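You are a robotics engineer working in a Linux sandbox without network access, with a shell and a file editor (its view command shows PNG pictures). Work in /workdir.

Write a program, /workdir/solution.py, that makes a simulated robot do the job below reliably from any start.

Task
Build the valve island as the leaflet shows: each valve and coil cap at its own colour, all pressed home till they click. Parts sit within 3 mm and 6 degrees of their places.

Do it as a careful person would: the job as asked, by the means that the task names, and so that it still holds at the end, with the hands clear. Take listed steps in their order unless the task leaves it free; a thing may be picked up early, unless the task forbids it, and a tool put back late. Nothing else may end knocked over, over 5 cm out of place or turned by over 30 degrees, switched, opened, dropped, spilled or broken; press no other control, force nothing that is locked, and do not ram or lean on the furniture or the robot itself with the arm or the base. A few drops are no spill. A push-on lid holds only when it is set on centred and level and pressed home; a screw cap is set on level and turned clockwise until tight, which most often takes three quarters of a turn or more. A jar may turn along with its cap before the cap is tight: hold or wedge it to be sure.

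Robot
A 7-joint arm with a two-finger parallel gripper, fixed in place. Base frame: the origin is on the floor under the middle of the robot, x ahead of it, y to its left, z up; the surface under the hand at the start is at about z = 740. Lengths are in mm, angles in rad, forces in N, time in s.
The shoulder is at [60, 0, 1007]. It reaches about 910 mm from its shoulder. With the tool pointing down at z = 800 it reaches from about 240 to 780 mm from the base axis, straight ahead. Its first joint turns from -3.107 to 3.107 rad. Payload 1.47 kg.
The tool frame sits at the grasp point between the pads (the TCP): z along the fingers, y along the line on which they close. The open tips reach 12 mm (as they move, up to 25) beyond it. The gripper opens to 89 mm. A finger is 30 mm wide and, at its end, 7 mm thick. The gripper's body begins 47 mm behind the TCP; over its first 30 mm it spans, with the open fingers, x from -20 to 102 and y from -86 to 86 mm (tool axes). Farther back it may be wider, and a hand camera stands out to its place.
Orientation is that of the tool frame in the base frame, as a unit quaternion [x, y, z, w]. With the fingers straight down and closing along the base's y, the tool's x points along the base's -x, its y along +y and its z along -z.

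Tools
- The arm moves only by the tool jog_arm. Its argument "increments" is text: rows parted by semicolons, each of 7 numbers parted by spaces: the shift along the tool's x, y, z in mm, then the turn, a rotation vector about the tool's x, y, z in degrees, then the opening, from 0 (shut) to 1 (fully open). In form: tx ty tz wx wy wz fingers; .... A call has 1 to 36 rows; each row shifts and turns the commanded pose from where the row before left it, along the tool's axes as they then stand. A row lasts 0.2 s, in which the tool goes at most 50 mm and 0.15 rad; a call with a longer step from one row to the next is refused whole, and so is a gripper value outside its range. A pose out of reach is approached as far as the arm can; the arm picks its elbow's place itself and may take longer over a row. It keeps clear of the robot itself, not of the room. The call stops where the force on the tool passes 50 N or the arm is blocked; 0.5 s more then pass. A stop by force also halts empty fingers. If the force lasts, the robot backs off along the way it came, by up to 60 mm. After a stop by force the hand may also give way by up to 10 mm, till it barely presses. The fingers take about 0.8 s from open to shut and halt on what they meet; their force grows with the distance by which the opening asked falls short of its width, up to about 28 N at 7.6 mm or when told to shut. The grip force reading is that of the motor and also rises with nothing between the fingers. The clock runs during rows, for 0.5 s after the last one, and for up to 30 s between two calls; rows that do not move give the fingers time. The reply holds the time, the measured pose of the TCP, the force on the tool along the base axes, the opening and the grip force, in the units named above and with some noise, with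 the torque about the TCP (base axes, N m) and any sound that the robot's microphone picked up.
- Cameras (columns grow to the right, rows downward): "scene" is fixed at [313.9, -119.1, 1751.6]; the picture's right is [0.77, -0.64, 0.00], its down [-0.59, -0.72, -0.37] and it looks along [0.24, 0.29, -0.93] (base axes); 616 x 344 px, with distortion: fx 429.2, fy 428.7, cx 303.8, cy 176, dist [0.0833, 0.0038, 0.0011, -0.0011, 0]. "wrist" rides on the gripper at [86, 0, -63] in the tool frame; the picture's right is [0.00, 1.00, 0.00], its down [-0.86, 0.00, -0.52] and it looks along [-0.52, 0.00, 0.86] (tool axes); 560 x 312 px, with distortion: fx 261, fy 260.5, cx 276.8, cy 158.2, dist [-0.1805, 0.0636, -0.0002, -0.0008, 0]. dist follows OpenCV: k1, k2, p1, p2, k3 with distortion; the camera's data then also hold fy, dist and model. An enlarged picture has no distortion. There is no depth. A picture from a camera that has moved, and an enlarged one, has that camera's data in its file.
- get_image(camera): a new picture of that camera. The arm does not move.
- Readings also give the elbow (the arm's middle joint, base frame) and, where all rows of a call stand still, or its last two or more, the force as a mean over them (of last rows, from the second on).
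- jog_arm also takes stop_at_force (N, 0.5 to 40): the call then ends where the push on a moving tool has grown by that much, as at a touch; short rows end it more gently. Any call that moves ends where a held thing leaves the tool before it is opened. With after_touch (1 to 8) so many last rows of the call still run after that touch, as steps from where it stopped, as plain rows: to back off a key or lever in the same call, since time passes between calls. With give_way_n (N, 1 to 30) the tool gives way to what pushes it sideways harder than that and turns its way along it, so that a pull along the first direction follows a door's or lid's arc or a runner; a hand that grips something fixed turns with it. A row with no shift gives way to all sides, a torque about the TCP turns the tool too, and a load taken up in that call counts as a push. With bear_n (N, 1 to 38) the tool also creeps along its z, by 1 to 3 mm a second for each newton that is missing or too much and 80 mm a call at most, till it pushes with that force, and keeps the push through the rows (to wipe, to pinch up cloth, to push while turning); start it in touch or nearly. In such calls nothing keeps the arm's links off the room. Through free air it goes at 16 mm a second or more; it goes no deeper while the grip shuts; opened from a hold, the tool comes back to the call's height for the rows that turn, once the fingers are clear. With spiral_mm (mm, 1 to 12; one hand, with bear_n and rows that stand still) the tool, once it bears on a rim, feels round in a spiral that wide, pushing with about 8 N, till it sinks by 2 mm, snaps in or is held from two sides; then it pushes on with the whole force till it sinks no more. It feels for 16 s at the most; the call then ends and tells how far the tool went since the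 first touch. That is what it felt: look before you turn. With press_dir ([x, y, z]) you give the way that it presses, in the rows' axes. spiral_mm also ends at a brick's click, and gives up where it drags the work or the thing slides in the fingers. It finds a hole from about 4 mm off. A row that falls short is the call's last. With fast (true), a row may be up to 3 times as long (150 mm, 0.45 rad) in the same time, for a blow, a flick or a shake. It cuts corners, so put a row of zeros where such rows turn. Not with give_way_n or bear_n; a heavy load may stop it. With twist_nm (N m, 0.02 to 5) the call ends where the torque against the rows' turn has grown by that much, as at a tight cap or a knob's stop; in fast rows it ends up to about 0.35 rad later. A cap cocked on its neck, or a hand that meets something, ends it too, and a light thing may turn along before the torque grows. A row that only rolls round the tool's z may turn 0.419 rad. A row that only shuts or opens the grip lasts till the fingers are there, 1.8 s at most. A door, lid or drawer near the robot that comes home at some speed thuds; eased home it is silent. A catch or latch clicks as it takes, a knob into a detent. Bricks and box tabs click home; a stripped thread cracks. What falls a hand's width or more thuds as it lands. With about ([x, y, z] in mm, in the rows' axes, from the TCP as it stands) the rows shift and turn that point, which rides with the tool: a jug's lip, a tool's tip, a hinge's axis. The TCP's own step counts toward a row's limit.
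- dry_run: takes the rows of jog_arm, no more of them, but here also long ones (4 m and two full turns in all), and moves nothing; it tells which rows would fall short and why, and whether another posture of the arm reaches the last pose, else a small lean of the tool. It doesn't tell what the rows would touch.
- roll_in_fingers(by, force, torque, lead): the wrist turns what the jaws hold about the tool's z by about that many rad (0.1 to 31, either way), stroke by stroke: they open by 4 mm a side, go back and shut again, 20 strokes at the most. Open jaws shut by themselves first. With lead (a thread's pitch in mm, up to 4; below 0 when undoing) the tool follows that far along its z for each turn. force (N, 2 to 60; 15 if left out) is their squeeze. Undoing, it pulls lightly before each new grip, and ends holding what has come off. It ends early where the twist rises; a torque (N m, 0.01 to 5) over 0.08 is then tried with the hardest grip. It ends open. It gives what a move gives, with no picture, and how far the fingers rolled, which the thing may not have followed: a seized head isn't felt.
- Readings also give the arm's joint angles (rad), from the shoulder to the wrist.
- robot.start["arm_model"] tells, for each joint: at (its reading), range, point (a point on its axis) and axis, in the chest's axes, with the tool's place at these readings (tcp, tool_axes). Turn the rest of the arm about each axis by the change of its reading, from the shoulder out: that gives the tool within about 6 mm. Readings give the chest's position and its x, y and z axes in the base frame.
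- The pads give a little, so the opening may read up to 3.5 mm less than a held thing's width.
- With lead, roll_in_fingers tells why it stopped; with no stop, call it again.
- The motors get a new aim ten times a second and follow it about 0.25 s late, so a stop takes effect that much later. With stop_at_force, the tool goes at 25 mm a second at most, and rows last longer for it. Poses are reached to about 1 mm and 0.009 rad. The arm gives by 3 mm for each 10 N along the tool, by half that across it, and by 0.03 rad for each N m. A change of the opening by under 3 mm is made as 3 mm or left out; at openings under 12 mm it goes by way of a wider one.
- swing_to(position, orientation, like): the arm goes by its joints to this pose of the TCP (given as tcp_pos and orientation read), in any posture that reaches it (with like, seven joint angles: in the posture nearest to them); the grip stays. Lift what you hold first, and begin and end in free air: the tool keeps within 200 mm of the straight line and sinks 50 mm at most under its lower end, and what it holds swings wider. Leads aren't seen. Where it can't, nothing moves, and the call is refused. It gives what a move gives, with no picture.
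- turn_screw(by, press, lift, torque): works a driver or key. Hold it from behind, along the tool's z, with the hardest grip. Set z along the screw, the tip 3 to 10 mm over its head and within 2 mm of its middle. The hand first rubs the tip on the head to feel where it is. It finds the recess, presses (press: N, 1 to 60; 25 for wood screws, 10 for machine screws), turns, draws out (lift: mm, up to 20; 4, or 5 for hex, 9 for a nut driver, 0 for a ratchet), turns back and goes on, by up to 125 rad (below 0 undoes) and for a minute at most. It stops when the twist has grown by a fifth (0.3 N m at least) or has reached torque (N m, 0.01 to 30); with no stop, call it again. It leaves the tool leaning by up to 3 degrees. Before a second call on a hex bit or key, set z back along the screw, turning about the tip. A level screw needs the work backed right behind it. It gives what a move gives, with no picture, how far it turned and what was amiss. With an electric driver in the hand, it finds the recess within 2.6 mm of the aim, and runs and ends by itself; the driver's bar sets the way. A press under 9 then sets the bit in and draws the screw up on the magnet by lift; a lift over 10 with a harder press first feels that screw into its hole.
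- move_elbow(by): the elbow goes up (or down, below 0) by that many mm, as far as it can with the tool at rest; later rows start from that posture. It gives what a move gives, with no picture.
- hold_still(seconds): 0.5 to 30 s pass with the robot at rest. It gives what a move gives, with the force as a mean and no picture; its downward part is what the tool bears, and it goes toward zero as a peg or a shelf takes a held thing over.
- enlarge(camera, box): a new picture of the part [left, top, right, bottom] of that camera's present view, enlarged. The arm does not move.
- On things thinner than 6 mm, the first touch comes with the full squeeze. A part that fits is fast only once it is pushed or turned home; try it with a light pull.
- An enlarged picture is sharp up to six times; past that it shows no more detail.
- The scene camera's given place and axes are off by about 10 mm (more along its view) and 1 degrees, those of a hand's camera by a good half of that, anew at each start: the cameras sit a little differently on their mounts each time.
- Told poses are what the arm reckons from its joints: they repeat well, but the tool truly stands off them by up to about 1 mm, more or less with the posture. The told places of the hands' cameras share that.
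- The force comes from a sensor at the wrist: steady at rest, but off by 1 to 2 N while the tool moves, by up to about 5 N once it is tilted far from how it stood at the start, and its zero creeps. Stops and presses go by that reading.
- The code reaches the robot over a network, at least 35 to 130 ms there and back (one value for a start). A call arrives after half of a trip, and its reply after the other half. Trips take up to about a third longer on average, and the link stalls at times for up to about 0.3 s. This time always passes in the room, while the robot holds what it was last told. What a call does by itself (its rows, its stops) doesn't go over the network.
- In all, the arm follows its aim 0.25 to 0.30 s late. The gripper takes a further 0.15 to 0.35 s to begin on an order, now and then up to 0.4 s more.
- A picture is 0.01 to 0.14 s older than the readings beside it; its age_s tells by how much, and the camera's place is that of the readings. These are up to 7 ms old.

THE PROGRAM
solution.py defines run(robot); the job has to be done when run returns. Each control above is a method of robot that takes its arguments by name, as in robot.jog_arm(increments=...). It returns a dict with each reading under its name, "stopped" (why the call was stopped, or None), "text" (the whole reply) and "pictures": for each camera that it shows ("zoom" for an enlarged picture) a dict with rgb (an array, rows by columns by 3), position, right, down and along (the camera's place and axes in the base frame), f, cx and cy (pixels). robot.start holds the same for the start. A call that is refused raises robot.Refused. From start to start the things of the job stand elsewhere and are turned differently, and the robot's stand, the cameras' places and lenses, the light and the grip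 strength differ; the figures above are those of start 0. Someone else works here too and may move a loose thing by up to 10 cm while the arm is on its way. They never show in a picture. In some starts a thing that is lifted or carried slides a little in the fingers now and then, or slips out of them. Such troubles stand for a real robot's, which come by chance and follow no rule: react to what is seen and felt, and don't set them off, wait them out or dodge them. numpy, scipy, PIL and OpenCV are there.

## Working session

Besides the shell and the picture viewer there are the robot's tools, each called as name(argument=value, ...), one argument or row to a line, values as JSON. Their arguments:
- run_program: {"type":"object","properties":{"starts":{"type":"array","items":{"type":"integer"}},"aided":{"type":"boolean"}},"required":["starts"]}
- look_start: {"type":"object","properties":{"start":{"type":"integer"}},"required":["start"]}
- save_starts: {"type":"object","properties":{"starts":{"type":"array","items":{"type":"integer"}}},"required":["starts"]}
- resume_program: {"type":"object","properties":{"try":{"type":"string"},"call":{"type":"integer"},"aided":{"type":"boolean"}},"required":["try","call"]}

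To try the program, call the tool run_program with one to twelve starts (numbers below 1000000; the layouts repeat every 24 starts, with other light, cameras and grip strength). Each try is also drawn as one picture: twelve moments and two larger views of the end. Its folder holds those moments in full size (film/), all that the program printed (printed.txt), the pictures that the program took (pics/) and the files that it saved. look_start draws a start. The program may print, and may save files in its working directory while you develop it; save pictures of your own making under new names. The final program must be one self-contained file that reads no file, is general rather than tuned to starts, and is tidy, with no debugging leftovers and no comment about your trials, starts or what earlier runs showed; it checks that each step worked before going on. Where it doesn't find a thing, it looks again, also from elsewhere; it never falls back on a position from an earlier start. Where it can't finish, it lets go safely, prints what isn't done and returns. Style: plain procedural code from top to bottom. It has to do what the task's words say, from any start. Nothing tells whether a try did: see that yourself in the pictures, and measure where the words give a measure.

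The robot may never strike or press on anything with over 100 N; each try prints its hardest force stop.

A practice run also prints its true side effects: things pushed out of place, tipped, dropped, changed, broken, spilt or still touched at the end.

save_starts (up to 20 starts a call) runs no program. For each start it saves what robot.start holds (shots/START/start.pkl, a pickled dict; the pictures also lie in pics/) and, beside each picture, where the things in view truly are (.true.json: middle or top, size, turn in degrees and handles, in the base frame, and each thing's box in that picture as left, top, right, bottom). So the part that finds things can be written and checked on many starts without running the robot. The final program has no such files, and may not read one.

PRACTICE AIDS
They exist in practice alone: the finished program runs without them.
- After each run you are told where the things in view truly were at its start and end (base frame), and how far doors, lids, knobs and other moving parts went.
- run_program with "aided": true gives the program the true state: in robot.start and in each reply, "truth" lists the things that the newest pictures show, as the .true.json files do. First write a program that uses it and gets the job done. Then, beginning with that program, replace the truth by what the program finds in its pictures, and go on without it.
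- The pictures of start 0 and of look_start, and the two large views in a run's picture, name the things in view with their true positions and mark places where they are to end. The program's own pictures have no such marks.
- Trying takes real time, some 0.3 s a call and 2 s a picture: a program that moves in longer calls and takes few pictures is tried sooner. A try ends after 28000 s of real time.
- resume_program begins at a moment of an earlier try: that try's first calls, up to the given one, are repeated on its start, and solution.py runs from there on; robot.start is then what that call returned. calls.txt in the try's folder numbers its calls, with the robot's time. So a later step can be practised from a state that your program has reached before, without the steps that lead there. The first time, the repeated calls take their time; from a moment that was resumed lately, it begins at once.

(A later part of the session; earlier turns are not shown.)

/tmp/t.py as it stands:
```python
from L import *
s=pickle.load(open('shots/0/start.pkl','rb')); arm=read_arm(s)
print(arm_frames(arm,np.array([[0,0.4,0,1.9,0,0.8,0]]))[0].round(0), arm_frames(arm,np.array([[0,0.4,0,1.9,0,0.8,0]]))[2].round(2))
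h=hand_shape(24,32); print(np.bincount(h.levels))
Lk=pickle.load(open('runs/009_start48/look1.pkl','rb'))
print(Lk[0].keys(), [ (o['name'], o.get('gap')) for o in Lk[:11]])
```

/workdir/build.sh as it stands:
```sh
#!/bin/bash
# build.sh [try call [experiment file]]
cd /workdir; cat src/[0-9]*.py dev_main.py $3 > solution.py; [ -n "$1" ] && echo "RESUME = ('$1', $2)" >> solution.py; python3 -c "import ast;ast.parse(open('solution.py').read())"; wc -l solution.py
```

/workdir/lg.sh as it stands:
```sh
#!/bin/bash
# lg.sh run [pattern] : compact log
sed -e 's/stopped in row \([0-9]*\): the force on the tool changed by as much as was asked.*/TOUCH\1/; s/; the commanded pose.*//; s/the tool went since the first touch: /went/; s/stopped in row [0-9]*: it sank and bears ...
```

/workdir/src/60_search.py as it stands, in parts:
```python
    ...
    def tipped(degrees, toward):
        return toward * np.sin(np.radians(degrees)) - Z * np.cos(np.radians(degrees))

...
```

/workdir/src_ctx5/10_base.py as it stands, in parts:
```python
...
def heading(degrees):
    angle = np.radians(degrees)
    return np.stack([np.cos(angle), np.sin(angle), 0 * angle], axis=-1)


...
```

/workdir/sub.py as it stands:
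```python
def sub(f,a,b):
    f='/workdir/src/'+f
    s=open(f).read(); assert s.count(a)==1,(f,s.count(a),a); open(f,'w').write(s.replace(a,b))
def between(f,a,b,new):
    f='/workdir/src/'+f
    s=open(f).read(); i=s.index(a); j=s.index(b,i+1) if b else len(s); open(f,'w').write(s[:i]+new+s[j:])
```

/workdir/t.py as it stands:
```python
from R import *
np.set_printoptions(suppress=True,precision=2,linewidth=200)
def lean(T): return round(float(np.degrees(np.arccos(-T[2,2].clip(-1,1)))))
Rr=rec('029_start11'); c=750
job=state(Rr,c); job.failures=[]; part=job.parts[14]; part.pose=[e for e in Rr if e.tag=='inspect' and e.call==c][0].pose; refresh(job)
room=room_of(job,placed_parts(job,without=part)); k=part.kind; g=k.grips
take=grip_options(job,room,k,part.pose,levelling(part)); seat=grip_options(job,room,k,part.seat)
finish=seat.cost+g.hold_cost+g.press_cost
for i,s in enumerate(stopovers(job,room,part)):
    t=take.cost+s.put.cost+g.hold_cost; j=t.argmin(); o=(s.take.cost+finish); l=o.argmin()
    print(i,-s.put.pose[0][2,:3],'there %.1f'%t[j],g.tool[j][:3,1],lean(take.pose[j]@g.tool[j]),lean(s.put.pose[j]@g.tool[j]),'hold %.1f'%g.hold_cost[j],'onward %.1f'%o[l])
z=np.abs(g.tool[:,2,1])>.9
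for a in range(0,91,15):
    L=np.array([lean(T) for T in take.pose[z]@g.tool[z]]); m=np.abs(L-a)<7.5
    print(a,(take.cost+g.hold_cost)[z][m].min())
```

```bash
cd /workdir && cat > t1.py <<'E'
from sub import *
between('60_search.py','    elbow_rests =','    silencer_rests','''    elbow_rests = [(-Z, 6, []), (Y, 0.5, [tipped(115, Y), heading(77), heading(103)]),
                   *((tipped(93, side), 0, [tipped(120, side)]) for side in (X, -X))]
''')
E
python3 t1.py; python3 t.py | grep -v "there inf"
```

```text
0 [-0. -0. -1.] there 4.0 [0. 1. 0.] 35 60 hold 1.8 onward 1.1
1 [-0.  1. -0.] there 9.6 [-0.  0. -1.] 60 30 hold 7.5 onward inf
2 [-0.    0.91  0.42] there 10.8 [-0.  0. -1.] 60 38 hold 7.5 onward inf
3 [ 0.22  0.97 -0.  ] there 10.0 [-0.  0. -1.] 60 43 hold 7.5 onward inf
4 [-0.22  0.97 -0.  ] there 4.8 [-0.  0. -1.] 60 17 hold 2.8 onward inf
7 [-1.   -0.    0.05] there 1.7 [0. 1. 0.] 5 3 hold 1.6 onward inf
8 [-0.87 -0.    0.5 ] there 1.7 [0. 1. 0.] 10 15 hold 1.4 onward inf
12 [ 0.22  0.97 -0.  ] there 9.9 [-0.  0. -1.] 60 43 hold 7.5 onward 3.3
13 [-0.22  0.97 -0.  ] there 4.7 [-0.  0. -1.] 60 17 hold 2.8 onward 3.3
16 [-1.   -0.    0.05] there 1.7 [0. 1. 0.] 5 3 hold 1.6 onward inf
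17 [-0.87 -0.    0.5 ] there 1.7 [0. 1. 0.] 10 15 hold 1.4 onward inf
18 [-0. -0. -1.] there 4.0 [0. 1. 0.] 35 60 hold 1.8 onward 1.1
19 [-0.  1. -0.] there 9.6 [-0.  0. -1.] 60 30 hold 7.5 onward 3.7
20 [-0.    0.91  0.42] there 10.8 [-0.  0. -1.] 60 38 hold 7.5 onward 3.7
22 [-0.22  0.97 -0.  ] there 9.4 [-0.  0. -1.] 60 17 hold 7.5 onward 3.7
25 [-1.   -0.    0.05] there 1.7 [-0. -1.  0.] 5 3 hold 1.6 onward inf
26 [-0.87 -0.    0.5 ] there 1.7 [-0. -1.  0.] 10 15 hold 1.4 onward inf
27 [-0. -0. -1.] there 5.1 [ 0. -1. -0.] 50 45 hold 3.0 onward 1.1
28 [-0.  1. -0.] there 9.7 [-0.  0. -1.] 60 30 hold 7.5 onward 3.3
29 [-0.    0.91  0.42] there 10.9 [-0.  0. -1.] 60 38 hold 7.5 onward 3.3
30 [ 0.22  0.97 -0.  ] there 9.9 [-0.  0. -1.] 60 43 hold 7.5 onward 3.3
31 [-0.22  0.97 -0.  ] there 4.7 [-0.  0. -1.] 60 17 hold 2.8 onward 3.3
34 [-1.   -0.    0.05] there 1.7 [0. 1. 0.] 5 3 hold 1.6 onward inf
35 [-0.87 -0.    0.5 ] there 1.8 [0. 1. 0.] 10 15 hold 1.4 onward inf
0 1.673703938189453
15 2.4143761104851835
30 2.988450746627903
45 3.645369381660821
60 4.088304103928147
75 inf
90 inf
```

```bash
cd /workdir && ./build.sh && python3 -m pyflakes solution.py 2>/dev/null | head
```

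```text
1899 solution.py
```

run_program(
  starts=[25,26,27,29,30,31,32,33,34,37,38,39],
  aided=true,
)

```text
start 25: the program did not end by itself; ended at 51 s after 64 calls; force stops 0; side effects: none; picture: runs/031_start25/film.png
truly, at the start (base frame, mm): solenoid coil middle [577.0, -407.0, 762.0], turned 4.0 degrees; solenoid coil middle [505.0, -441.0, 762.0], turned -12.0 degrees; solenoid coil middle [582.0, -508.0, 752.0], turned 114.0 degrees; solenoid coil middle [511.0, -524.0, 762.0], turned -123.0 degrees; green valve middle [827.0, 58.0, 763.0], turned 42.0 degrees; green coil cap middle [463.0, -343.0, 756.0], turned -140.0 degrees; blue valve middle [699.0, -81.0, 752.0], turned -94.0 degrees; blue coil cap middle [465.0, -396.0, 756.0], turned -96.0 degrees; red valve middle [884.0, -41.0, 787.0], turned -127.0 degrees; red coil cap middle [428.0, -429.0, 756.0], turned 156.0 degrees; yellow valve middle [828.0, -137.0, 762.0], turned -127.0 degrees; yellow coil cap middle [474.0, -268.0, 749.0], turned -31.0 degrees; bronze silencer middle [502.0, -229.0, 747.0], turned -120.0 degrees; bronze silencer middle [331.0, -402.0, 747.0], turned -125.0 degrees; inlet elbow middle [531.0, -144.0, 749.0], turned 141.0 degrees
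truly, at the end (base frame, mm): solenoid coil middle [577.0, -407.0, 762.0], turned 4.0 degrees; solenoid coil middle [505.0, -441.0, 762.0], turned -12.0 degrees; solenoid coil middle [582.0, -508.0, 752.0], turned 114.0 degrees; solenoid coil middle [511.0, -524.0, 762.0], turned -123.0 degrees; green valve middle [827.0, 58.0, 763.0], turned 42.0 degrees; green coil cap middle [463.0, -343.0, 756.0], turned -140.0 degrees; blue valve middle [699.0, -81.0, 752.0], turned -94.0 degrees; blue coil cap middle [465.0, -396.0, 756.0], turned -96.0 degrees; red valve middle [884.0, -41.0, 787.0], turned -127.0 degrees; red coil cap middle [428.0, -429.0, 756.0], turned 156.0 degrees; yellow valve middle [828.0, -137.0, 762.0], turned -127.0 degrees; yellow coil cap middle [474.0, -268.0, 749.0], turned -31.0 degrees; bronze silencer middle [502.0, -229.0, 747.0], turned -120.0 degrees; bronze silencer middle [331.0, -402.0, 747.0], turned -125.0 degrees; inlet elbow middle [531.0, -144.0, 749.0], turned 141.0 degrees; coil board middle [482.0, -403.0, 750.0], turned -137.0 degrees

start 26: the program ran to its end; ended at 2335 s after 1904 calls; force stops 0; side effects: none; picture: runs/031_start26/film.png
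truly, at the start (base frame, mm): solenoid coil middle [599.0, 24.0, 762.0], turned -85.0 degrees; solenoid coil middle [632.0, -52.0, 762.0], turned -178.0 degrees; solenoid coil middle [677.0, 253.0, 753.0], turned 120.0 degrees; solenoid coil middle [749.0, -28.0, 752.0], turned -36.0 degrees; green valve middle [346.0, 440.0, 760.0], turned -157.0 degrees; green coil cap middle [532.0, 168.0, 751.0], turned 103.0 degrees; blue valve middle [400.0, 334.0, 761.0], turned -110.0 degrees; blue coil cap middle [549.0, 36.0, 756.0], turned -118.0 degrees; red valve middle [521.0, 532.0, 762.0], turned 48.0 degrees; red coil cap middle [564.0, -105.0, 756.0], turned -137.0 degrees; yellow valve middle [549.0, 454.0, 761.0], turned 150.0 degrees; yellow coil cap middle [421.0, 85.0, 747.0], turned 176.0 degrees; bronze silencer middle [687.0, -17.0, 756.0], turned -127.0 degrees; bronze silencer middle [613.0, 95.0, 747.0], turned 95.0 degrees; inlet elbow middle [595.0, 550.0, 751.0], turned 101.0 degrees; stop tube middle [512.0, -200.0, 759.0], turned -90.0 degrees
truly, at the end (base frame, mm): solenoid coil middle [587.0, 253.0, 813.0], turned -90.0 degrees; solenoid coil middle [665.0, 135.0, 752.0], turned 129.0 degrees; solenoid coil middle [588.0, 210.0, 813.0], turned -90.0 degrees; solenoid coil middle [587.0, 297.0, 813.0], turned -90.0 degrees; green valve middle [577.0, 297.0, 799.0], turned -90.0 degrees; green coil cap middle [587.0, 297.0, 834.0], turned -60.0 degrees; blue valve middle [577.0, 253.0, 799.0], turned -90.0 degrees; blue coil cap middle [587.0, 253.0, 834.0], turned -95.0 degrees; red valve middle [577.0, 209.0, 799.0], turned -90.0 degrees; red coil cap middle [587.0, 210.0, 834.0], turned -158.0 degrees; yellow valve middle [684.0,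 137.0, 752.0], turned -150.0 degrees; yellow coil cap middle [594.0, 180.0, 781.0], turned -127.0 degrees; bronze silencer middle [594.0, 123.0, 780.0], turned 150.0 degrees; bronze silencer middle [560.0, 123.0, 780.0], turned 149.0 degrees; inlet elbow middle [571.0, 343.0, 781.0], turned -89.0 degrees; coil board middle [600.0, -34.0, 750.0], turned -92.0 degrees
yellow valve: the part is not where it was
yellow valve: the part has shifted in the fingers
coil: the hand met something, or lost what it held
yellow cap: the part did not go into its seat
yellow cap: it is nowhere to be seen
yellow cap: it is nowhere to be seen
yellow cap: it is nowhere to be seen
yellow cap: it is nowhere to be seen
silencer: the hand met something, or lost what it held
yellow cap: it is nowhere to be seen
yellow cap: it is nowhere to be seen
yellow cap: it is nowhere to be seen
yellow cap: it is nowhere to be seen
yellow cap: it is nowhere to be seen
coil: it is nowhere to be seen
coil: the part is not where it was
coil: the part is not where it was
coil: the fingers met something
coil: the fingers met something
Not done: coil, yellow cap

start 27: the program ran to its end; ended at 1420 s after 984 calls; force stops 0; side effects: none; picture: runs/031_start27/film.png
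truly, at the start (base frame, mm): solenoid coil middle [617.0, -19.0, 762.0], turned -90.0 degrees; solenoid coil middle [630.0, -62.0, 762.0], turned -112.0 degrees; solenoid coil middle [679.0, -19.0, 762.0], turned -90.0 degrees; solenoid coil middle [647.0, -149.0, 757.0], turned 72.0 degrees; green coil cap middle [456.0, 101.0, 747.0], turned 31.0 degrees; blue valve middle [494.0, 297.0, 752.0], turned 27.0 degrees; blue coil cap middle [532.0, -90.0, 756.0], turned -72.0 degrees; red valve middle [581.0, 505.0, 763.0], turned 106.0 degrees; red coil cap middle [516.0, -162.0, 747.0], turned 4.0 degrees; yellow valve middle [584.0, 407.0, 787.0], turned -73.0 degrees; yellow coil cap middle [348.0, 20.0, 747.0], turned -128.0 degrees; bronze silencer middle [716.0, 62.0, 747.0], turned -151.0 degrees; bronze silencer middle [506.0, 134.0, 747.0], turned 178.0 degrees; inlet elbow middle [522.0, 492.0, 758.0], turned 3.0 degrees; coil board middle [587.0, -55.0, 750.0], turned -90.0 degrees; stop tube middle [512.0, -250.0, 759.0], turned -90.0 degrees
truly, at the end (base frame, mm): solenoid coil middle [587.0, 203.0, 813.0], turned -90.0 degrees; solenoid coil middle [587.0, 115.0, 813.0], turned -90.0 degrees; solenoid coil middle [588.0, 159.0, 813.0], turned -90.0 degrees; solenoid coil middle [586.0, 248.0, 813.0], turned -88.0 degrees; green valve middle [577.0, 247.0, 799.0], turned -90.0 degrees; green coil cap middle [587.0, 247.0, 834.0], turned 94.0 degrees; blue valve middle [577.0, 203.0, 799.0], turned -90.0 degrees; blue coil cap middle [587.0, 203.0, 834.0], turned -13.0 degrees; red valve middle [577.0, 159.0, 799.0], turned -90.0 degrees; red coil cap middle [587.0, 159.0, 834.0], turned -28.0 degrees; yellow valve middle [577.0, 115.0, 799.0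], turned -90.0 degrees; yellow coil cap middle [587.0, 115.0, 834.0], turned -175.0 degrees; bronze silencer middle [594.0, 73.0, 780.0], turned -149.0 degrees; bronze silencer middle [560.0, 73.0, 780.0], turned 90.0 degrees; inlet elbow middle [572.0, 293.0, 781.0], turned -92.0 degrees; valve island leaflet middle [862.0, 176.0, 873.0], turned -86.0 degrees
silencer: the part has shifted in the fingers
The valve island is built.

start 29: the program ran to its end; ended at 1593 s after 944 calls; force stops 0; side effects: none; picture: runs/031_start29/film.png
truly, at the start (base frame, mm): solenoid coil middle [595.0, -26.0, 762.0], turned -123.0 degrees; solenoid coil middle [603.0, -120.0, 762.0], turned -2.0 degrees; solenoid coil middle [717.0, 123.0, 753.0], turned -147.0 degrees; solenoid coil middle [649.0, -130.0, 762.0], turned -166.0 degrees; green valve middle [502.0, 516.0, 757.0], turned 91.0 degrees; green coil cap middle [555.0, -5.0, 756.0], turned -90.0 degrees; blue valve middle [423.0, 404.0, 752.0], turned 1.0 degrees; blue coil cap middle [555.0, -55.0, 756.0], turned -90.0 degrees; red valve middle [585.0, 513.0, 756.0], turned 34.0 degrees; red coil cap middle [445.0, -154.0, 747.0], turned 155.0 degrees; yellow valve middle [607.0, 387.0, 787.0], turned -88.0 degrees; yellow coil cap middle [386.0, -57.0, 747.0], turned 21.0 degrees; bronze silencer middle [484.0, 100.0, 747.0], turned 52.0 degrees; bronze silencer middle [437.0, 115.0, 747.0], turned 147.0 degrees; inlet elbow middle [706.0, 319.0, 758.0], turned 80.0 degrees; valve board middle [594.0, 422.0, 750.0], turned -88.0 degrees
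truly, at the end (base frame, mm): solenoid coil middle [587.0, 203.0, 813.0], turned -90.0 degrees; solenoid coil middle [587.0, 159.0, 813.0], turned -90.0 degrees; solenoid coil middle [587.0, 115.0, 813.0], turned -90.0 degrees; solenoid coil middle [586.0, 247.0, 813.0], turned -92.0 degrees; green valve middle [577.0, 247.0, 799.0], turned -90.0 degrees; green coil cap middle [587.0, 247.0, 834.0], turned -101.0 degrees; blue valve middle [577.0, 203.0, 799.0], turned -90.0 degrees; blue coil cap middle [587.0, 203.0, 834.0], turned -19.0 degrees; red valve middle [577.0, 159.0, 799.0], turned -90.0 degrees; red coil cap middle [587.0, 159.0, 834.0], turned 122.0 degrees; yellow valve middle [577.0, 115.0, 799.0], turned -90.0 degrees; yellow coil cap middle [587.0, 115.0, 834.0], turned 13.0 degrees; bronze silencer middle [594.0, 73.0, 780.0], turned -156.0 degrees; bronze silencer middle [560.0, 73.0, 780.0], turned 148.0 degrees; inlet elbow middle [572.0, 293.0, 781.0], turned -90.0 degrees; valve island leaflet middle [859.0, 217.0, 873.0], turned -88.0 degrees
green valve: the part is not where it was
coil: the hand met something, or lost what it held
silencer: the hand met something, or lost what it held
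The valve island is built.

start 30: the program ran to its end; ended at 1692 s after 1005 calls; force stops 0; side effects: none; picture: runs/031_start30/film.png
truly, at the start (base frame, mm): solenoid coil middle [423.0, -521.0, 762.0], turned -135.0 degrees; solenoid coil middle [340.0, -589.0, 762.0], turned -132.0 degrees; solenoid coil middle [563.0, -485.0, 753.0], turned -39.0 degrees; solenoid coil middle [416.0, -615.0, 762.0], turned -135.0 degrees; green valve middle [682.0, 17.0, 752.0], turned 147.0 degrees; green coil cap middle [424.0, -431.0, 750.0], turned -16.0 degrees; blue valve middle [600.0, -149.0, 761.0], turned -136.0 degrees; blue coil cap middle [371.0, -506.0, 756.0], turned 165.0 degrees; red valve middle [801.0, -135.0, 752.0], turned 100.0 degrees; red coil cap middle [318.0, -537.0, 756.0], turned -135.0 degrees; yellow valve middle [639.0, -211.0, 785.0], turned 22.0 degrees; yellow coil cap middle [350.0, -182.0, 747.0], turned 109.0 degrees; bronze silencer middle [471.0, -325.0, 747.0], turned -74.0 degrees; bronze silencer middle [358.0, -674.0, 747.0], turned 115.0 degrees; inlet elbow middle [493.0, -251.0, 749.0], turned 0.0 degrees
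truly, at the end (base frame, mm): solenoid coil middle [559.0, -343.0, 813.0], turned -135.0 degrees; solenoid coil middle [590.0, -311.0, 813.0], turned -135.0 degrees; solenoid coil middle [496.0, -405.0, 813.0], turned -135.0 degrees; solenoid coil middle [528.0, -373.0, 813.0], turned -135.0 degrees; green valve middle [582.0, -304.0, 799.0], turned -135.0 degrees; green coil cap middle [589.0, -311.0, 834.0], turned 25.0 degrees; blue valve middle [551.0, -335.0, 799.0], turned -135.0 degrees; blue coil cap middle [558.0, -342.0, 834.0], turned 148.0 degrees; red valve middle [520.0, -366.0, 799.0], turned -135.0 degrees; red coil cap middle [527.0, -373.0, 834.0], turned 179.0 degrees; yellow valve middle [489.0, -397.0, 799.0], turned -135.0 degrees; yellow coil cap middle [496.0, -404.0, 834.0], turned 176.0 degrees; bronze silencer middle [448.0, -415.0, 780.0], turned 105.0 degrees; bronze silencer middle [472.0, -439.0, 780.0], turned -18.0 degrees; inlet elbow middle [611.0, -268.0, 781.0], turned -130.0 degrees; valve island leaflet middle [785.0, -489.0, 873.0], turned -129.0 degrees
green cap: a swing was stopped: the held thing left the tool; the commanded pose is now the measured one
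silencer: the hand met something, or lost what it held
The valve island is built.

start 31: the program did not end by itself; ended at 48 s after 64 calls; force stops 0; side effects: none; picture: runs/031_start31/film.png
truly, at the start (base frame, mm): solenoid coil middle [716.0, 126.0, 753.0], turned 64.0 degrees; solenoid coil middle [619.0, -68.0, 762.0], turned 10.0 degrees; solenoid coil middle [699.0, 24.0, 757.0], turned -106.0 degrees; solenoid coil middle [771.0, -135.0, 753.0], turned 111.0 degrees; green valve middle [418.0, 442.0, 752.0], turned 170.0 degrees; green coil cap middle [550.0, -41.0, 756.0], turned -80.0 degrees; blue valve middle [450.0, 343.0, 753.0], turned -118.0 degrees; blue coil cap middle [576.0, -90.0, 756.0], turned -124.0 degrees; red valve middle [593.0, 518.0, 756.0], turned 90.0 degrees; red coil cap middle [567.0, -139.0, 756.0], turned -80.0 degrees; yellow valve middle [637.0, 359.0, 761.0], turned -109.0 degrees; yellow coil cap middle [522.0, 207.0, 749.0], turned -59.0 degrees; bronze silencer middle [418.0, 264.0, 747.0], turned -7.0 degrees; bronze silencer middle [406.0, 130.0, 747.0], turned -174.0 degrees; inlet elbow middle [659.0, 518.0, 758.0], turned -175.0 degrees; valve board middle [587.0, 423.0, 750.0], turned -90.0 degrees
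truly, at the end (base frame, mm): solenoid coil middle [716.0, 126.0, 753.0], turned 64.0 degrees; solenoid coil middle [619.0, -68.0, 762.0], turned 10.0 degrees; solenoid coil middle [699.0, 24.0, 757.0], turned -106.0 degrees; solenoid coil middle [771.0, -135.0, 753.0], turned 111.0 degrees; green valve middle [418.0, 442.0, 752.0], turned 170.0 degrees; green coil cap middle [550.0, -41.0, 756.0], turned -80.0 degrees; blue valve middle [450.0, 343.0, 753.0], turned -118.0 degrees; blue coil cap middle [576.0, -90.0, 756.0], turned -124.0 degrees; red coil cap middle [567.0, -139.0, 756.0], turned -80.0 degrees; yellow valve middle [637.0, 359.0, 761.0], turned -109.0 degrees; yellow coil cap middle [522.0, 207.0, 749.0], turned -59.0 degrees; bronze silencer middle [418.0, 264.0, 747.0], turned -7.0 degrees; bronze silencer middle [406.0, 130.0, 747.0], turned -174.0 degrees; valve board middle [587.0, 423.0, 750.0], turned -90.0 degrees; coil board middle [590.0, -85.0, 750.0], turned -80.0 degrees; valve island leaflet middle [872.0, 267.0, 873.0], turned -89.0 degrees

start 32: the program did not end by itself; ended at 66 s after 71 calls; force stops 0; side effects: none; picture: runs/031_start32/film.png
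truly, at the start (base frame, mm): solenoid coil middle [608.0, 65.0, 762.0], turned 90.0 degrees; solenoid coil middle [617.0, 9.0, 762.0], turned -90.0 degrees; solenoid coil middle [652.0, 149.0, 752.0], turned -128.0 degrees; solenoid coil middle [811.0, 57.0, 753.0], turned 27.0 degrees; green valve middle [469.0, 583.0, 762.0], turned 165.0 degrees; green coil cap middle [555.0, 95.0, 756.0], turned -90.0 degrees; blue valve middle [408.0, 524.0, 755.0], turned 165.0 degrees; blue coil cap middle [555.0, 45.0, 756.0], turned -90.0 degrees; red valve middle [585.0, 549.0, 764.0], turned 154.0 degrees; red coil cap middle [629.0, -58.0, 747.0], turned -152.0 degrees; yellow valve middle [571.0, 465.0, 766.0], turned -104.0 degrees; yellow coil cap middle [470.0, 231.0, 747.0], turned 146.0 degrees; bronze silencer middle [421.0, 219.0, 747.0], turned 147.0 degrees; bronze silencer middle [726.0, -65.0, 747.0], turned -106.0 degrees; inlet elbow middle [479.0, 314.0, 758.0], turned -118.0 degrees; coil board middle [587.0, 45.0, 750.0], turned -90.0 degrees
truly, at the end (base frame, mm): solenoid coil middle [608.0, 65.0, 762.0], turned 90.0 degrees; solenoid coil middle [617.0, 9.0, 762.0], turned -90.0 degrees; solenoid coil middle [652.0, 149.0, 752.0], turned -128.0 degrees; solenoid coil middle [811.0, 57.0, 753.0], turned 27.0 degrees; green valve middle [469.0, 583.0, 762.0], turned 165.0 degrees; green coil cap middle [555.0, 95.0, 756.0], turned -90.0 degrees; blue valve middle [408.0, 524.0, 755.0], turned 165.0 degrees; blue coil cap middle [555.0, 45.0, 756.0], turned -90.0 degrees; red valve middle [585.0, 549.0, 764.0], turned 154.0 degrees; red coil cap middle [629.0, -58.0, 747.0], turned -152.0 degrees; yellow valve middle [571.0, 465.0, 766.0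], turned -104.0 degrees; yellow coil cap middle [470.0, 231.0, 747.0], turned 146.0 degrees; bronze silencer middle [421.0, 219.0, 747.0], turned 147.0 degrees; bronze silencer middle [726.0, -65.0, 747.0], turned -106.0 degrees; inlet elbow middle [479.0, 314.0, 758.0], turned -118.0 degrees; valve island leaflet middle [845.0, 333.0, 873.0], turned -89.0 degrees

start 33: the program did not end by itself; ended at 48 s after 64 calls; force stops 0; side effects: none; picture: runs/031_start33/film.png
truly, at the start (base frame, mm): solenoid coil middle [617.0, -19.0, 762.0], turned -90.0 degrees; solenoid coil middle [594.0, -94.0, 762.0], turned -99.0 degrees; solenoid coil middle [715.0, 121.0, 753.0], turned 21.0 degrees; solenoid coil middle [708.0, -90.0, 762.0], turned -159.0 degrees; green valve middle [543.0, 521.0, 757.0], turned 89.0 degrees; green coil cap middle [555.0, -5.0, 756.0], turned -90.0 degrees; blue valve middle [418.0, 425.0, 752.0], turned -1.0 degrees; blue coil cap middle [547.0, -81.0, 756.0], turned 179.0 degrees; red valve middle [632.0, 522.0, 754.0], turned 89.0 degrees; red coil cap middle [547.0, -167.0, 747.0], turned 172.0 degrees; yellow valve middle [616.0, 383.0, 787.0], turned -91.0 degrees; yellow coil cap middle [410.0, 158.0, 747.0], turned -160.0 degrees; bronze silencer middle [515.0, 122.0, 747.0], turned -52.0 degrees; bronze silencer middle [448.0, -34.0, 747.0], turned 38.0 degrees; inlet elbow middle [462.0, 330.0, 749.0], turned 94.0 degrees
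truly, at the end (base frame, mm): solenoid coil middle [617.0, -19.0, 762.0], turned -90.0 degrees; solenoid coil middle [594.0, -94.0, 762.0], turned -99.0 degrees; solenoid coil middle [715.0, 121.0, 753.0], turned 21.0 degrees; solenoid coil middle [708.0, -90.0, 762.0], turned -159.0 degrees; green valve middle [543.0, 521.0, 757.0], turned 89.0 degrees; green coil cap middle [555.0, -5.0, 756.0], turned -90.0 degrees; blue valve middle [418.0, 425.0, 752.0], turned -1.0 degrees; blue coil cap middle [547.0, -81.0, 756.0], turned 179.0 degrees; red valve middle [632.0, 522.0, 754.0], turned 89.0 degrees; red coil cap middle [547.0, -167.0, 747.0], turned 172.0 degrees; yellow valve middle [616.0, 383.0, 787.0], turned -91.0 degrees; yellow coil cap middle [410.0, 158.0, 747.0], turned -160.0 degrees; bronze silencer middle [515.0, 122.0, 747.0], turned -52.0 degrees; bronze silencer middle [448.0, -34.0, 747.0], turned 38.0 degrees; inlet elbow middle [462.0, 330.0, 749.0], turned 94.0 degrees; coil board middle [587.0, -55.0, 750.0], turned -90.0 degrees

start 34: the program did not end by itself; ended at 55 s after 67 calls; force stops 0; side effects: none; picture: runs/031_start34/film.png
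truly, at the start (base frame, mm): solenoid coil middle [139.0, -639.0, 762.0], turned -120.0 degrees; solenoid coil middle [59.0, -617.0, 762.0], turned 180.0 degrees; solenoid coil middle [259.0, -676.0, 753.0], turned -161.0 degrees; solenoid coil middle [73.0, -665.0, 762.0], turned -37.0 degrees; green valve middle [556.0, -452.0, 760.0], turned 88.0 degrees; green coil cap middle [132.0, -533.0, 756.0], turned 153.0 degrees; blue valve middle [424.0, -489.0, 752.0], turned -84.0 degrees; blue coil cap middle [66.0, -411.0, 747.0], turned -10.0 degrees; red valve middle [549.0, -590.0, 771.0], turned -9.0 degrees; red coil cap middle [-17.0, -627.0, 747.0], turned 121.0 degrees; yellow valve middle [378.0, -646.0, 754.0], turned -90.0 degrees; yellow coil cap middle [145.0, -497.0, 756.0], turned 180.0 degrees; bronze silencer middle [191.0, -699.0, 747.0], turned -75.0 degrees; bronze silencer middle [100.0, -781.0, 747.0], turned -7.0 degrees; inlet elbow middle [502.0, -431.0, 749.0], turned -98.0 degrees; stop tube middle [-100.0, -512.0, 759.0], turned -180.0 degrees
truly, at the end (base frame, mm): solenoid coil middle [139.0, -639.0, 762.0], turned -120.0 degrees; solenoid coil middle [59.0, -617.0, 762.0], turned 180.0 degrees; solenoid coil middle [259.0, -676.0, 753.0], turned -161.0 degrees; solenoid coil middle [73.0, -665.0, 762.0], turned -37.0 degrees; green valve middle [556.0, -452.0, 760.0], turned 88.0 degrees; green coil cap middle [132.0, -533.0, 756.0], turned 153.0 degrees; blue valve middle [424.0, -489.0, 752.0], turned -84.0 degrees; red valve middle [549.0, -590.0, 771.0], turned -9.0 degrees; red coil cap middle [-17.0, -627.0, 747.0], turned 121.0 degrees; yellow valve middle [378.0, -646.0, 754.0], turned -90.0 degrees; yellow coil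 cap middle [145.0, -497.0, 756.0], turned 180.0 degrees; bronze silencer middle [191.0, -699.0, 747.0], turned -75.0 degrees; bronze silencer middle [100.0, -781.0, 747.0], turned -7.0 degrees; inlet elbow middle [502.0, -431.0, 749.0], turned -98.0 degrees; valve island leaflet middle [376.0, -845.0, 873.0], turned 180.0 degrees; valve board middle [565.0, -581.0, 750.0], turned 178.0 degrees

start 37: the program did not end by itself; ended at 53 s after 66 calls; force stops 0; side effects: none; picture: runs/031_start37/film.png
truly, at the start (base frame, mm): solenoid coil middle [530.0, -484.0, 758.0], turned 10.0 degrees; solenoid coil middle [482.0, -543.0, 762.0], turned 21.0 degrees; solenoid coil middle [537.0, -564.0, 762.0], turned -135.0 degrees; solenoid coil middle [427.0, -669.0, 753.0], turned -70.0 degrees; green valve middle [610.0, 13.0, 752.0], turned 144.0 degrees; green coil cap middle [445.0, -472.0, 756.0], turned 173.0 degrees; blue valve middle [559.0, -102.0, 755.0], turned -138.0 degrees; blue coil cap middle [424.0, -502.0, 756.0], turned -135.0 degrees; red valve middle [744.0, -84.0, 787.0], turned 78.0 degrees; red coil cap middle [282.0, -525.0, 747.0], turned 82.0 degrees; yellow valve middle [667.0, -190.0, 761.0], turned -166.0 degrees; yellow coil cap middle [507.0, -324.0, 747.0], turned 90.0 degrees; bronze silencer middle [461.0, -272.0, 747.0], turned -175.0 degrees; bronze silencer middle [620.0, -483.0, 747.0], turned 43.0 degrees; inlet elbow middle [771.0, -232.0, 749.0], turned -85.0 degrees; stop tube middle [256.0, -610.0, 759.0], turned -135.0 degrees
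truly, at the end (base frame, mm): solenoid coil middle [530.0, -484.0, 758.0], turned 10.0 degrees; solenoid coil middle [482.0, -543.0, 762.0], turned 21.0 degrees; solenoid coil middle [537.0, -564.0, 762.0], turned -135.0 degrees; solenoid coil middle [427.0, -669.0, 753.0], turned -70.0 degrees; green valve middle [610.0, 13.0, 752.0], turned 144.0 degrees; green coil cap middle [445.0, -472.0, 756.0], turned 173.0 degrees; blue valve middle [559.0, -102.0, 755.0], turned -138.0 degrees; blue coil cap middle [424.0, -502.0, 756.0], turned -135.0 degrees; red valve middle [744.0, -84.0, 787.0], turned 78.0 degrees; red coil cap middle [282.0, -525.0, 747.0], turned 82.0 degrees; yellow valve middle [667.0, -190.0, 761.0], turned -166.0 degrees; yellow coil cap middle [507.0, -324.0, 747.0], turned 90.0 degrees; bronze silencer middle [461.0, -272.0, 747.0], turned -175.0 degrees; bronze silencer middle [620.0, -483.0, 747.0], turned 43.0 degrees; inlet elbow middle [771.0, -232.0, 749.0], turned -85.0 degrees; valve island leaflet middle [790.0, -529.0, 873.0], turned -137.0 degrees

start 38: the program did not end by itself; ended at 55 s after 66 calls; force stops 0; side effects: none; picture: runs/031_start38/film.png
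truly, at the start (base frame, mm): solenoid coil middle [532.0, -521.0, 762.0], turned -135.0 degrees; solenoid coil middle [354.0, -581.0, 753.0], turned -58.0 degrees; solenoid coil middle [539.0, -675.0, 753.0], turned 156.0 degrees; solenoid coil middle [453.0, -642.0, 757.0], turned -68.0 degrees; green valve middle [681.0, 3.0, 787.0], turned -139.0 degrees; green coil cap middle [417.0, -428.0, 756.0], turned -13.0 degrees; blue valve middle [627.0, -44.0, 787.0], turned -139.0 degrees; blue coil cap middle [392.0, -487.0, 756.0], turned 133.0 degrees; red valve middle [762.0, -146.0, 788.0], turned -36.0 degrees; red coil cap middle [348.0, -491.0, 756.0], turned -139.0 degrees; yellow valve middle [699.0, -176.0, 761.0], turned -144.0 degrees; yellow coil cap middle [387.0, -392.0, 756.0], turned -135.0 degrees; bronze silencer middle [555.0, -214.0, 747.0], turned -50.0 degrees; bronze silencer middle [487.0, -238.0, 747.0], turned -2.0 degrees; inlet elbow middle [590.0, -162.0, 749.0], turned 169.0 degrees; stop tube middle [220.0, -574.0, 759.0], turned -135.0 degrees
truly, at the end (base frame, mm): solenoid coil middle [532.0, -521.0, 762.0], turned -135.0 degrees; solenoid coil middle [354.0, -581.0, 753.0], turned -58.0 degrees; solenoid coil middle [539.0, -675.0, 753.0], turned 156.0 degrees; solenoid coil middle [453.0, -642.0, 757.0], turned -68.0 degrees; green valve middle [681.0, 3.0, 787.0], turned -139.0 degrees; green coil cap middle [417.0, -428.0, 756.0], turned -13.0 degrees; blue valve middle [627.0, -44.0, 787.0], turned -139.0 degrees; blue coil cap middle [392.0, -487.0, 756.0], turned 133.0 degrees; red valve middle [762.0, -146.0, 788.0], turned -36.0 degrees; red coil cap middle [348.0, -491.0, 756.0], turned -139.0 degrees; yellow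 valve middle [699.0, -176.0, 761.0], turned -144.0 degrees; yellow coil cap middle [387.0, -392.0, 756.0], turned -135.0 degrees; bronze silencer middle [555.0, -214.0, 747.0], turned -50.0 degrees; inlet elbow middle [590.0, -162.0, 749.0], turned 169.0 degrees; valve island leaflet middle [776.0, -498.0, 873.0], turned -132.0 degrees; coil board middle [415.0, -491.0, 750.0], turned -135.0 degrees

start 39: the program ran to its end; ended at 1137 s after 725 calls; force stops 0; side effects: none; picture: runs/031_start39/film.png
truly, at the start (base frame, mm): solenoid coil middle [633.0, 11.0, 756.0], turned 153.0 degrees; solenoid coil middle [626.0, -171.0, 762.0], turned 95.0 degrees; solenoid coil middle [679.0, -119.0, 762.0], turned -90.0 degrees; solenoid coil middle [739.0, -180.0, 753.0], turned 25.0 degrees; green valve middle [376.0, 351.0, 759.0], turned -164.0 degrees; green coil cap middle [457.0, 42.0, 747.0], turned 65.0 degrees; blue valve middle [430.0, 210.0, 752.0], turned -108.0 degrees; blue coil cap middle [546.0, -168.0, 756.0], turned -17.0 degrees; red valve middle [581.0, 378.0, 761.0], turned -47.0 degrees; red coil cap middle [584.0, -225.0, 756.0], turned 7.0 degrees; yellow valve middle [548.0, 283.0, 761.0], turned -74.0 degrees; yellow coil cap middle [390.0, -57.0, 747.0], turned -43.0 degrees; bronze silencer middle [447.0, -275.0, 747.0], turned 64.0 degrees; bronze silencer middle [624.0, -227.0, 756.0], turned 49.0 degrees; inlet elbow middle [670.0, 40.0, 758.0], turned 147.0 degrees; coil board middle [587.0, -155.0, 750.0], turned -90.0 degrees
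truly, at the end (base frame, mm): solenoid coil middle [587.0, 16.0, 813.0], turned -90.0 degrees; solenoid coil middle [586.0, 147.0, 813.0], turned -90.0 degrees; solenoid coil middle [587.0, 103.0, 813.0], turned -91.0 degrees; solenoid coil middle [587.0, 59.0, 813.0], turned -91.0 degrees; green valve middle [577.0, 147.0, 799.0], turned -90.0 degrees; green coil cap middle [587.0, 147.0, 834.0], turned 91.0 degrees; blue valve middle [577.0, 103.0, 799.0], turned -90.0 degrees; blue coil cap middle [587.0, 103.0, 834.0], turned -29.0 degrees; red valve middle [577.0, 59.0, 799.0], turned -90.0 degrees; red coil cap middle [587.0, 59.0, 834.0], turned 25.0 degrees; yellow valve middle [577.0, 15.0, 799.0], turned -90.0 degrees; yellow coil cap middle [587.0, 15.0, 834.0], turned -125.0 degrees; bronze silencer middle [594.0, -27.0, 780.0], turned -151.0 degrees; bronze silencer middle [560.0, -27.0, 780.0], turned 151.0 degrees; inlet elbow middle [572.0, 193.0, 781.0], turned -85.0 degrees; coil board middle [587.0, -155.0, 750.0], turned -90.0 degrees
The valve island is built.
```

```bash
cd /workdir; free -m; nproc; cat /sys/fs/cgroup/memory.max /sys/fs/cgroup/memory.events /sys/fs/cgroup/memory.peak 2>/dev/null; dmesg 2>/dev/null | tail -5; for s in 25 31 32; do ls runs/031_start$s; cat runs/031_start$s/printed.txt; cat runs/031_start$s/log.txt | tail -3 | cut -c1-150; done; python3 sm.py 031
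```

```text
               total        used        free      shared  buff/cache   available
Mem:            3984         308        3715          13         169        3676
Swap:              0           0           0
2
calls.txt
film
film.png
log.txt
pics
printed.txt
solution.py
[64 323s] shut in: coil 1.3 1.3
[64 324s] shut in: coil 0.5 0.5
[64 328s] shut in: green cap 1.6 1.6
calls.txt
film
film.png
log.txt
pics
printed.txt
solution.py
[64 305s] shut in: yellow valve 1.0 0.9
[64 308s] shut in: coil 1.8 1.8
[64 310s] shut in: coil 0.6 0.6
calls.txt
film
film.png
log.txt
pics
printed.txt
solution.py
[70 163s]   reply: jog_arm [-0.1, 0.1, 0.2] stopped in row 9: the force on the tool changed by as much as was asked; the commanded pose now lies on th
[70 163s] touch: True 772.1 772.3 [-0.1, 0.1, 0.2]
== 031_start25
 survey64
== 031_start26
 survey64 |70 greval 37/45 ! 24N |107 bluval 24/45 ! 21N |146 redval 58/30 ! 20N |185 yelval 15/15* |209 yelval 30/60 <<216 the part is not where >> survey265 |272 yelval 0/0* FAR |295 yelval 30/60 <<313 the part has shifted i>> |329 yelval 32/60 FAR FAR ! 13N |366 coi 0/0* FAR |390 coi 60/30 14N |426 coi 0/0 LOST <<435 the hand met something>> survey484 |490 coi 1/0 12N |527 coi 1/0 12N |561 coi 0/0* |583 coi 59/30 felt 14N |622 grecap 3/0 ! 11N |657 blucap 1/0 ! 2N |689 redcap 1/0 ! 12N |723 yelcap 1/0 24N ! TOP42N TOP42N TOP43N |822 yelcap 1/0 pop felt 39N |862 yelcap 14/0 felt 19N <<885 the part did not go in>> |899 yelcap 3/0 felt 38N pop survey983['yellow cap'] <<983 it is nowhere to be se>> survey1024 |1030 yelcap 28/30 0N survey1102['yellow cap'] <<1102 it is nowhere to be se>> survey1143['yellow cap'] <<1143 it is nowhere to be se>> survey1184['yellow cap'] <<1184 it is nowhere to be se>> |1190 sil 49/45 LOST <<1200 the hand met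 something>> |1208 sil 4/4* |1232 sil 49/45 ! 16N |1266 sil 5/4* |1290 sil 49/45 ! 15N |1330 elb 58/0* |1355 elb 58/30 38N ! TOP43N TOP43N TOP42N |1471 elb 0/0 pop FAR felt ! 24N survey1550['yellow cap'] <<1550 it is nowhere to be se>> survey1591['yellow cap'] <<1591 it is nowhere to be se>> survey1632 <<1638 it is nowhere to be se>> survey1679['yellow cap'] <<1679 it is nowhere to be se>> survey1720['yellow cap'] <<1720 it is nowhere to be se>> turn-17.3 survey1802['yellow cap'] <<1808 it is nowhere to be se>> survey1849['yellow cap'] |1855 coi 13/30* <<1861 the part is not where >> |1868 coi 1/45* <<1872 the part is not where >> |1879 coi 4/0* <<1886 the fingers met someth>> |1894 coi 15/15* <<1901 the fingers met someth>> <<1902 coil, yellow cap>>
== 031_start27
 survey64 |71 greval 38/45 FAR FAR ! 21N |108 bluval 29/60 ! 18N |147 redval 45/45 FAR ! 25N TOP42N |214 yelval 1/0 FAR felt ! 25N |257 coi 7/30 felt 12N |294 coi 1/0 12N |328 coi 1/0 felt 14N |367 coi 0/0 felt 12N |404 grecap 2/0 ! 18N |440 blucap 2/0 ! 14N |476 redcap 1/0 ! 18N |510 yelcap 0/0 26N |543 yelcap 16/0 ! 20N |579 sil 5/4* |602 sil 50/45 ! 22N |639 sil 4/4* |663 sil 49/45 <<676 the part has shifted i>> |690 sil 34/60 23N ! TOP29N |755 elb 36/60* FAR FAR survey822 |828 elb 35/60* survey893 |899 elb 16/62* |923 elb 44/45 ! 27N <<982 The valve island is bu>>
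== 031_start29
 survey64 |71 greval 35/45* |98 greval 29/60 <<102 the part is not where >> survey150 |156 greval 30/60 ! 21N |197 bluval 30/60 ! 27N |238 redval 35/45* |266 redval 44/45 ! 19N |306 yelval 1/0 ! 21N |345 coi 1/0 felt 12N |384 coi 0/0 LOST <<393 the hand met something>> |401 coi 1/0 13N |435 coi 1/0 felt 13N |473 coi 1/0 FAR felt 12N |508 grecap 2/0 ! 18N |545 blucap 2/0 ! 17N |581 redcap 0/0 ! 18N |616 yelcap 2/0 23N ! TOP27N |671 sil 6/4* |696 sil 49/45 LOST <<706 the hand met something>> |715 sil 63/30 ! 22N |753 sil 3/4* |777 sil 64/30 23N turn4.1 ! TOP26N |856 elb 45/20* FAR |881 elb 60/30 FAR ! 24N <<942 The valve island is bu>>
== 031_start30
 survey67 |77 grecap 1/30* thud <<88 the held thing left th>> |96 sil 4/4* |121 greval 16/15* |148 greval 30/60 FAR ! 18N |185 bluval 15/15* |207 bluval 29/60 ! 19N |247 redval 30/30* |270 redval 44/45 ! 23N |310 yelval 0/0 ! 16N |346 coi 1/0 14N |380 coi 1/0 13N |413 coi 15/15 13N |446 coi 1/0 14N survey521 |528 grecap 2/60* |553 grecap 2/0 25N ! TOP28N |612 blucap 1/0 ! 22N |651 redcap 1/0 ! 21N |688 yelcap 2/0 ! 18N |726 sil 11/11* LOST <<737 the hand met something>> survey787 |794 sil 48/45 39N turn28.3 ! TOP30N |879 sil 64/30 ! 15N |919 elb 5/3* |946 elb 50/45 ! 22N <<1005 The valve island is bu>>
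== 031_start31
 survey64
== 031_start32

== 031_start33
 survey64
== 031_start34

== 031_start37

== 031_start38
 survey66
== 031_start39
 survey64 |70 greval 38/45 ! 16N |105 bluval 30/60 ! 21N |144 redval 30/60 ! 18N |183 yelval 53/30 ! 17N |222 coi 1/0 14N |256 coi 0/0 felt 14N |298 coi 1/0 felt 13N |335 coi 10/0 12N |368 grecap 0/0 ! 23N |405 blucap 1/0 ! 14N |439 redcap 1/0 26N ! TOP28N |496 yelcap 2/0 ! 12N |528 sil 11/11* |552 sil 49/45 ! 19N |587 sil 6/4* |609 sil 49/45 FAR ! 13N |646 elb 15/45* |671 elb 50/45 ! 19N <<724 The valve island is bu>>
```

```bash
cd /workdir && ./lg.sh 031_start26 | awk -F'[][]' '$2>=723 && $2<=900' | grep -v "shut in\|glance" | cut -c1-130 | awk '/push/{p=$0;next}{if(p)print p;p="";print}' | head -60
```

```text
[723] inspect: yellow cap n3 c0.99 e0.66 err[-0.3 -0.2 0.6] tilt 1/0 yaw 46/176
[723] misfit: 184.7 -86.3 0.5 0 False
[723] move: yellow cap cost 1.3 axis [1. 0. 0.] lean 1/0 w19.0 open 26.0 way 0 at [ 146. -156. -31.]
[731] grip: gap 18.9 for 19.0 slack [ 0.1 -0. -0.5 0. -0. -0. ] F[-0.6, -0.2, 0.0]
[737] lowered: [-0.3 0.4 6.3] F[-0.9, -0.3, -0.1] gap 18.9 TOUCH5
[746] push: h -2.1 xy [581.3 162.1] d [ -7.5 -2.1 -18.4] F[ 0.8 0.6 24.5] T[0.16, -0.21, 0.04] rot [ 0.1 0. -0. ]
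[746] pressed: [-0.1 -0. -4.6] F[0.2, 0.4, 24.1] gap 18.5 
[748] [-0.7, -0.2, -0.2] heard: snap
[753] refused: [ 1. -0.6 -0.9 2.9 0.4 -0.4 0.2] [-0.4 -0.6 0.9 2.9 -0.5 -0.4 -0.2]
[755] inspect: yellow cap n3 c0.99 e0.68 err[-0.3 0.5 0.2] tilt 2/0 yaw -97/-180
[755] misfit: 0.3 1.2 1.7 0 False
[769] push: h 4.3 xy [587.4 165.3] d [-11.5 -3.4 -32.1] F[-2. -0.8 42.2] T[-0.01, 0.03, 0.01] rot [-0.3 -0.2 0.4]
[770] top press: [ 0.1 0.5 -0.4] F[-1.0, -0.4, 0.9] gap 0.0 
[777] inspect: yellow cap n3 c0.99 e0.67 err[-0.2 0.4 0. ] tilt 1/0 yaw 39/-179
[777] misfit: 0.2 1.0 0.8 0 False
[791] push: h 4.3 xy [587. 165.4] d [-11.2 -3.4 -32.1] F[-1.8 -0.7 42.3] T[-0.03, 0.05, 0.02] rot [ 0.1 -0.1 -0. ]
[792] top press: [ 0. 0. -0.2] F[-0.9, 0.0, 0.4] gap 0.0 
[799] inspect: yellow cap n3 c0.99 e0.71 err[-0.4 0.7 0.5] tilt 2/0 yaw -40/-179
[799] misfit: 0.5 1.5 1.5 0 False
[814] push: h 4.5 xy [587.4 165.7] d [-12.3 -3.6 -33. ] F[-1.2 -0.5 43.1] T[-0.01, 0.02, 0.06] rot [-0.1 -0.3 -0.4]
[815] top press: [ 0. 0.6 -0.5] F[-0.6, -0.2, 0.2] gap 0.0 
[822] inspect: yellow cap n3 c1.00 e0.71 err[-0.4 0.7 0.3] tilt 1/0 yaw 68/-180
[822] misfit: 0.4 1.3 1.4 0 False
[822] move: yellow cap cost 1.3 axis [1. 0. 0.] lean 1/0 w19.0 open 26.0 way 0 at [66. 10. 56.]
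[830] grip: gap 18.9 for 19.0 slack [ 0.5 0. -0.8 -0. 0.1 -0. ] F[-0.3, -0.5, -0.4]
[831] [-0.8, -0.2, -1.9] heard: pop
[836] lowered: [ 0.1 0.1 11.3] F[-0.3, -0.2, -2.0] gap 18.9 TOUCH3
[841] push: h 12.7 xy [585.4 163.6] d [ -6.4 -1.9 -15.7] F[-0.4 -0.6 20.8] T[0.05, -0.11, 0.03] rot [ 0.2 -0.2 0.1]
[843] felt: [-3.2 4.2 5. ] F[1.3, -2.0, 5.9] gap 18.9 went[-0.6, 1.7, -5.0]
[852] push: h 3.1 xy [592.8 167. ] d [ -9.2 -3.7 -25.6] F[ 2.3 -1.2 39. ] T[-0.16, -0.16, 0.06] rot [ 0.1 -0.3 -0.1]
[852] pressed: [-4.6 11. 0.6] F[2.0, -1.6, 37.1] gap 18.5 
[862] inspect: yellow cap n3 c1.00 e0.70 err[-0.6 0.1 -0. ] tilt 14/11 yaw -128/-164
[862] misfit: 12.3 4.0 14.3 0 False
[862] move: yellow cap cost 1.4 axis [1. 0. 0.] lean 14/0 w19.0 open 26.0 way 0 at [62. 20. 59.]
[870] grip: gap 19.1 for 19.0 slack [-0.1 0. 0.2 0. 0.1 -0. ] F[-0.6, -0.9, 0.0]
[876] lowered: [-0.1 0.1 11.9] F[-0.6, -0.1, -1.9] gap 19.1 TOUCH3
[882] push: h 12.4 xy [586.2 164.1] d [ -7.4 -2.2 -17. ] F[ 4.5 1.8 19.1] T[0.1, -0.34, 0.03] rot [ 0.1 0. -0.1]
[884] felt: [1.5 6.2 8. ] F[-1.6, -0.7, 7.3] gap 19.1 went[-0.5, -3.4, -1.9]
[884] pressed: [1.5 6.2 8. ] F[-1.6, -0.7, 7.3] gap 19.1 went[-0.5, -3.4, -1.9]
[885] PRINT: yellow cap: the part did not go into its seat
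[899] inspect: yellow cap n3 c1.00 e0.69 err[-0.2 0.3 0.3] tilt 3/0 yaw -162/178
[899] misfit: 188.8 -21.7 2.7 0 False
[899] move: yellow cap cost 1.3 axis [1. 0. 0.] lean 3/0 w19.0 open 28.0 way 0 at [ -2. -166. 33.]
```

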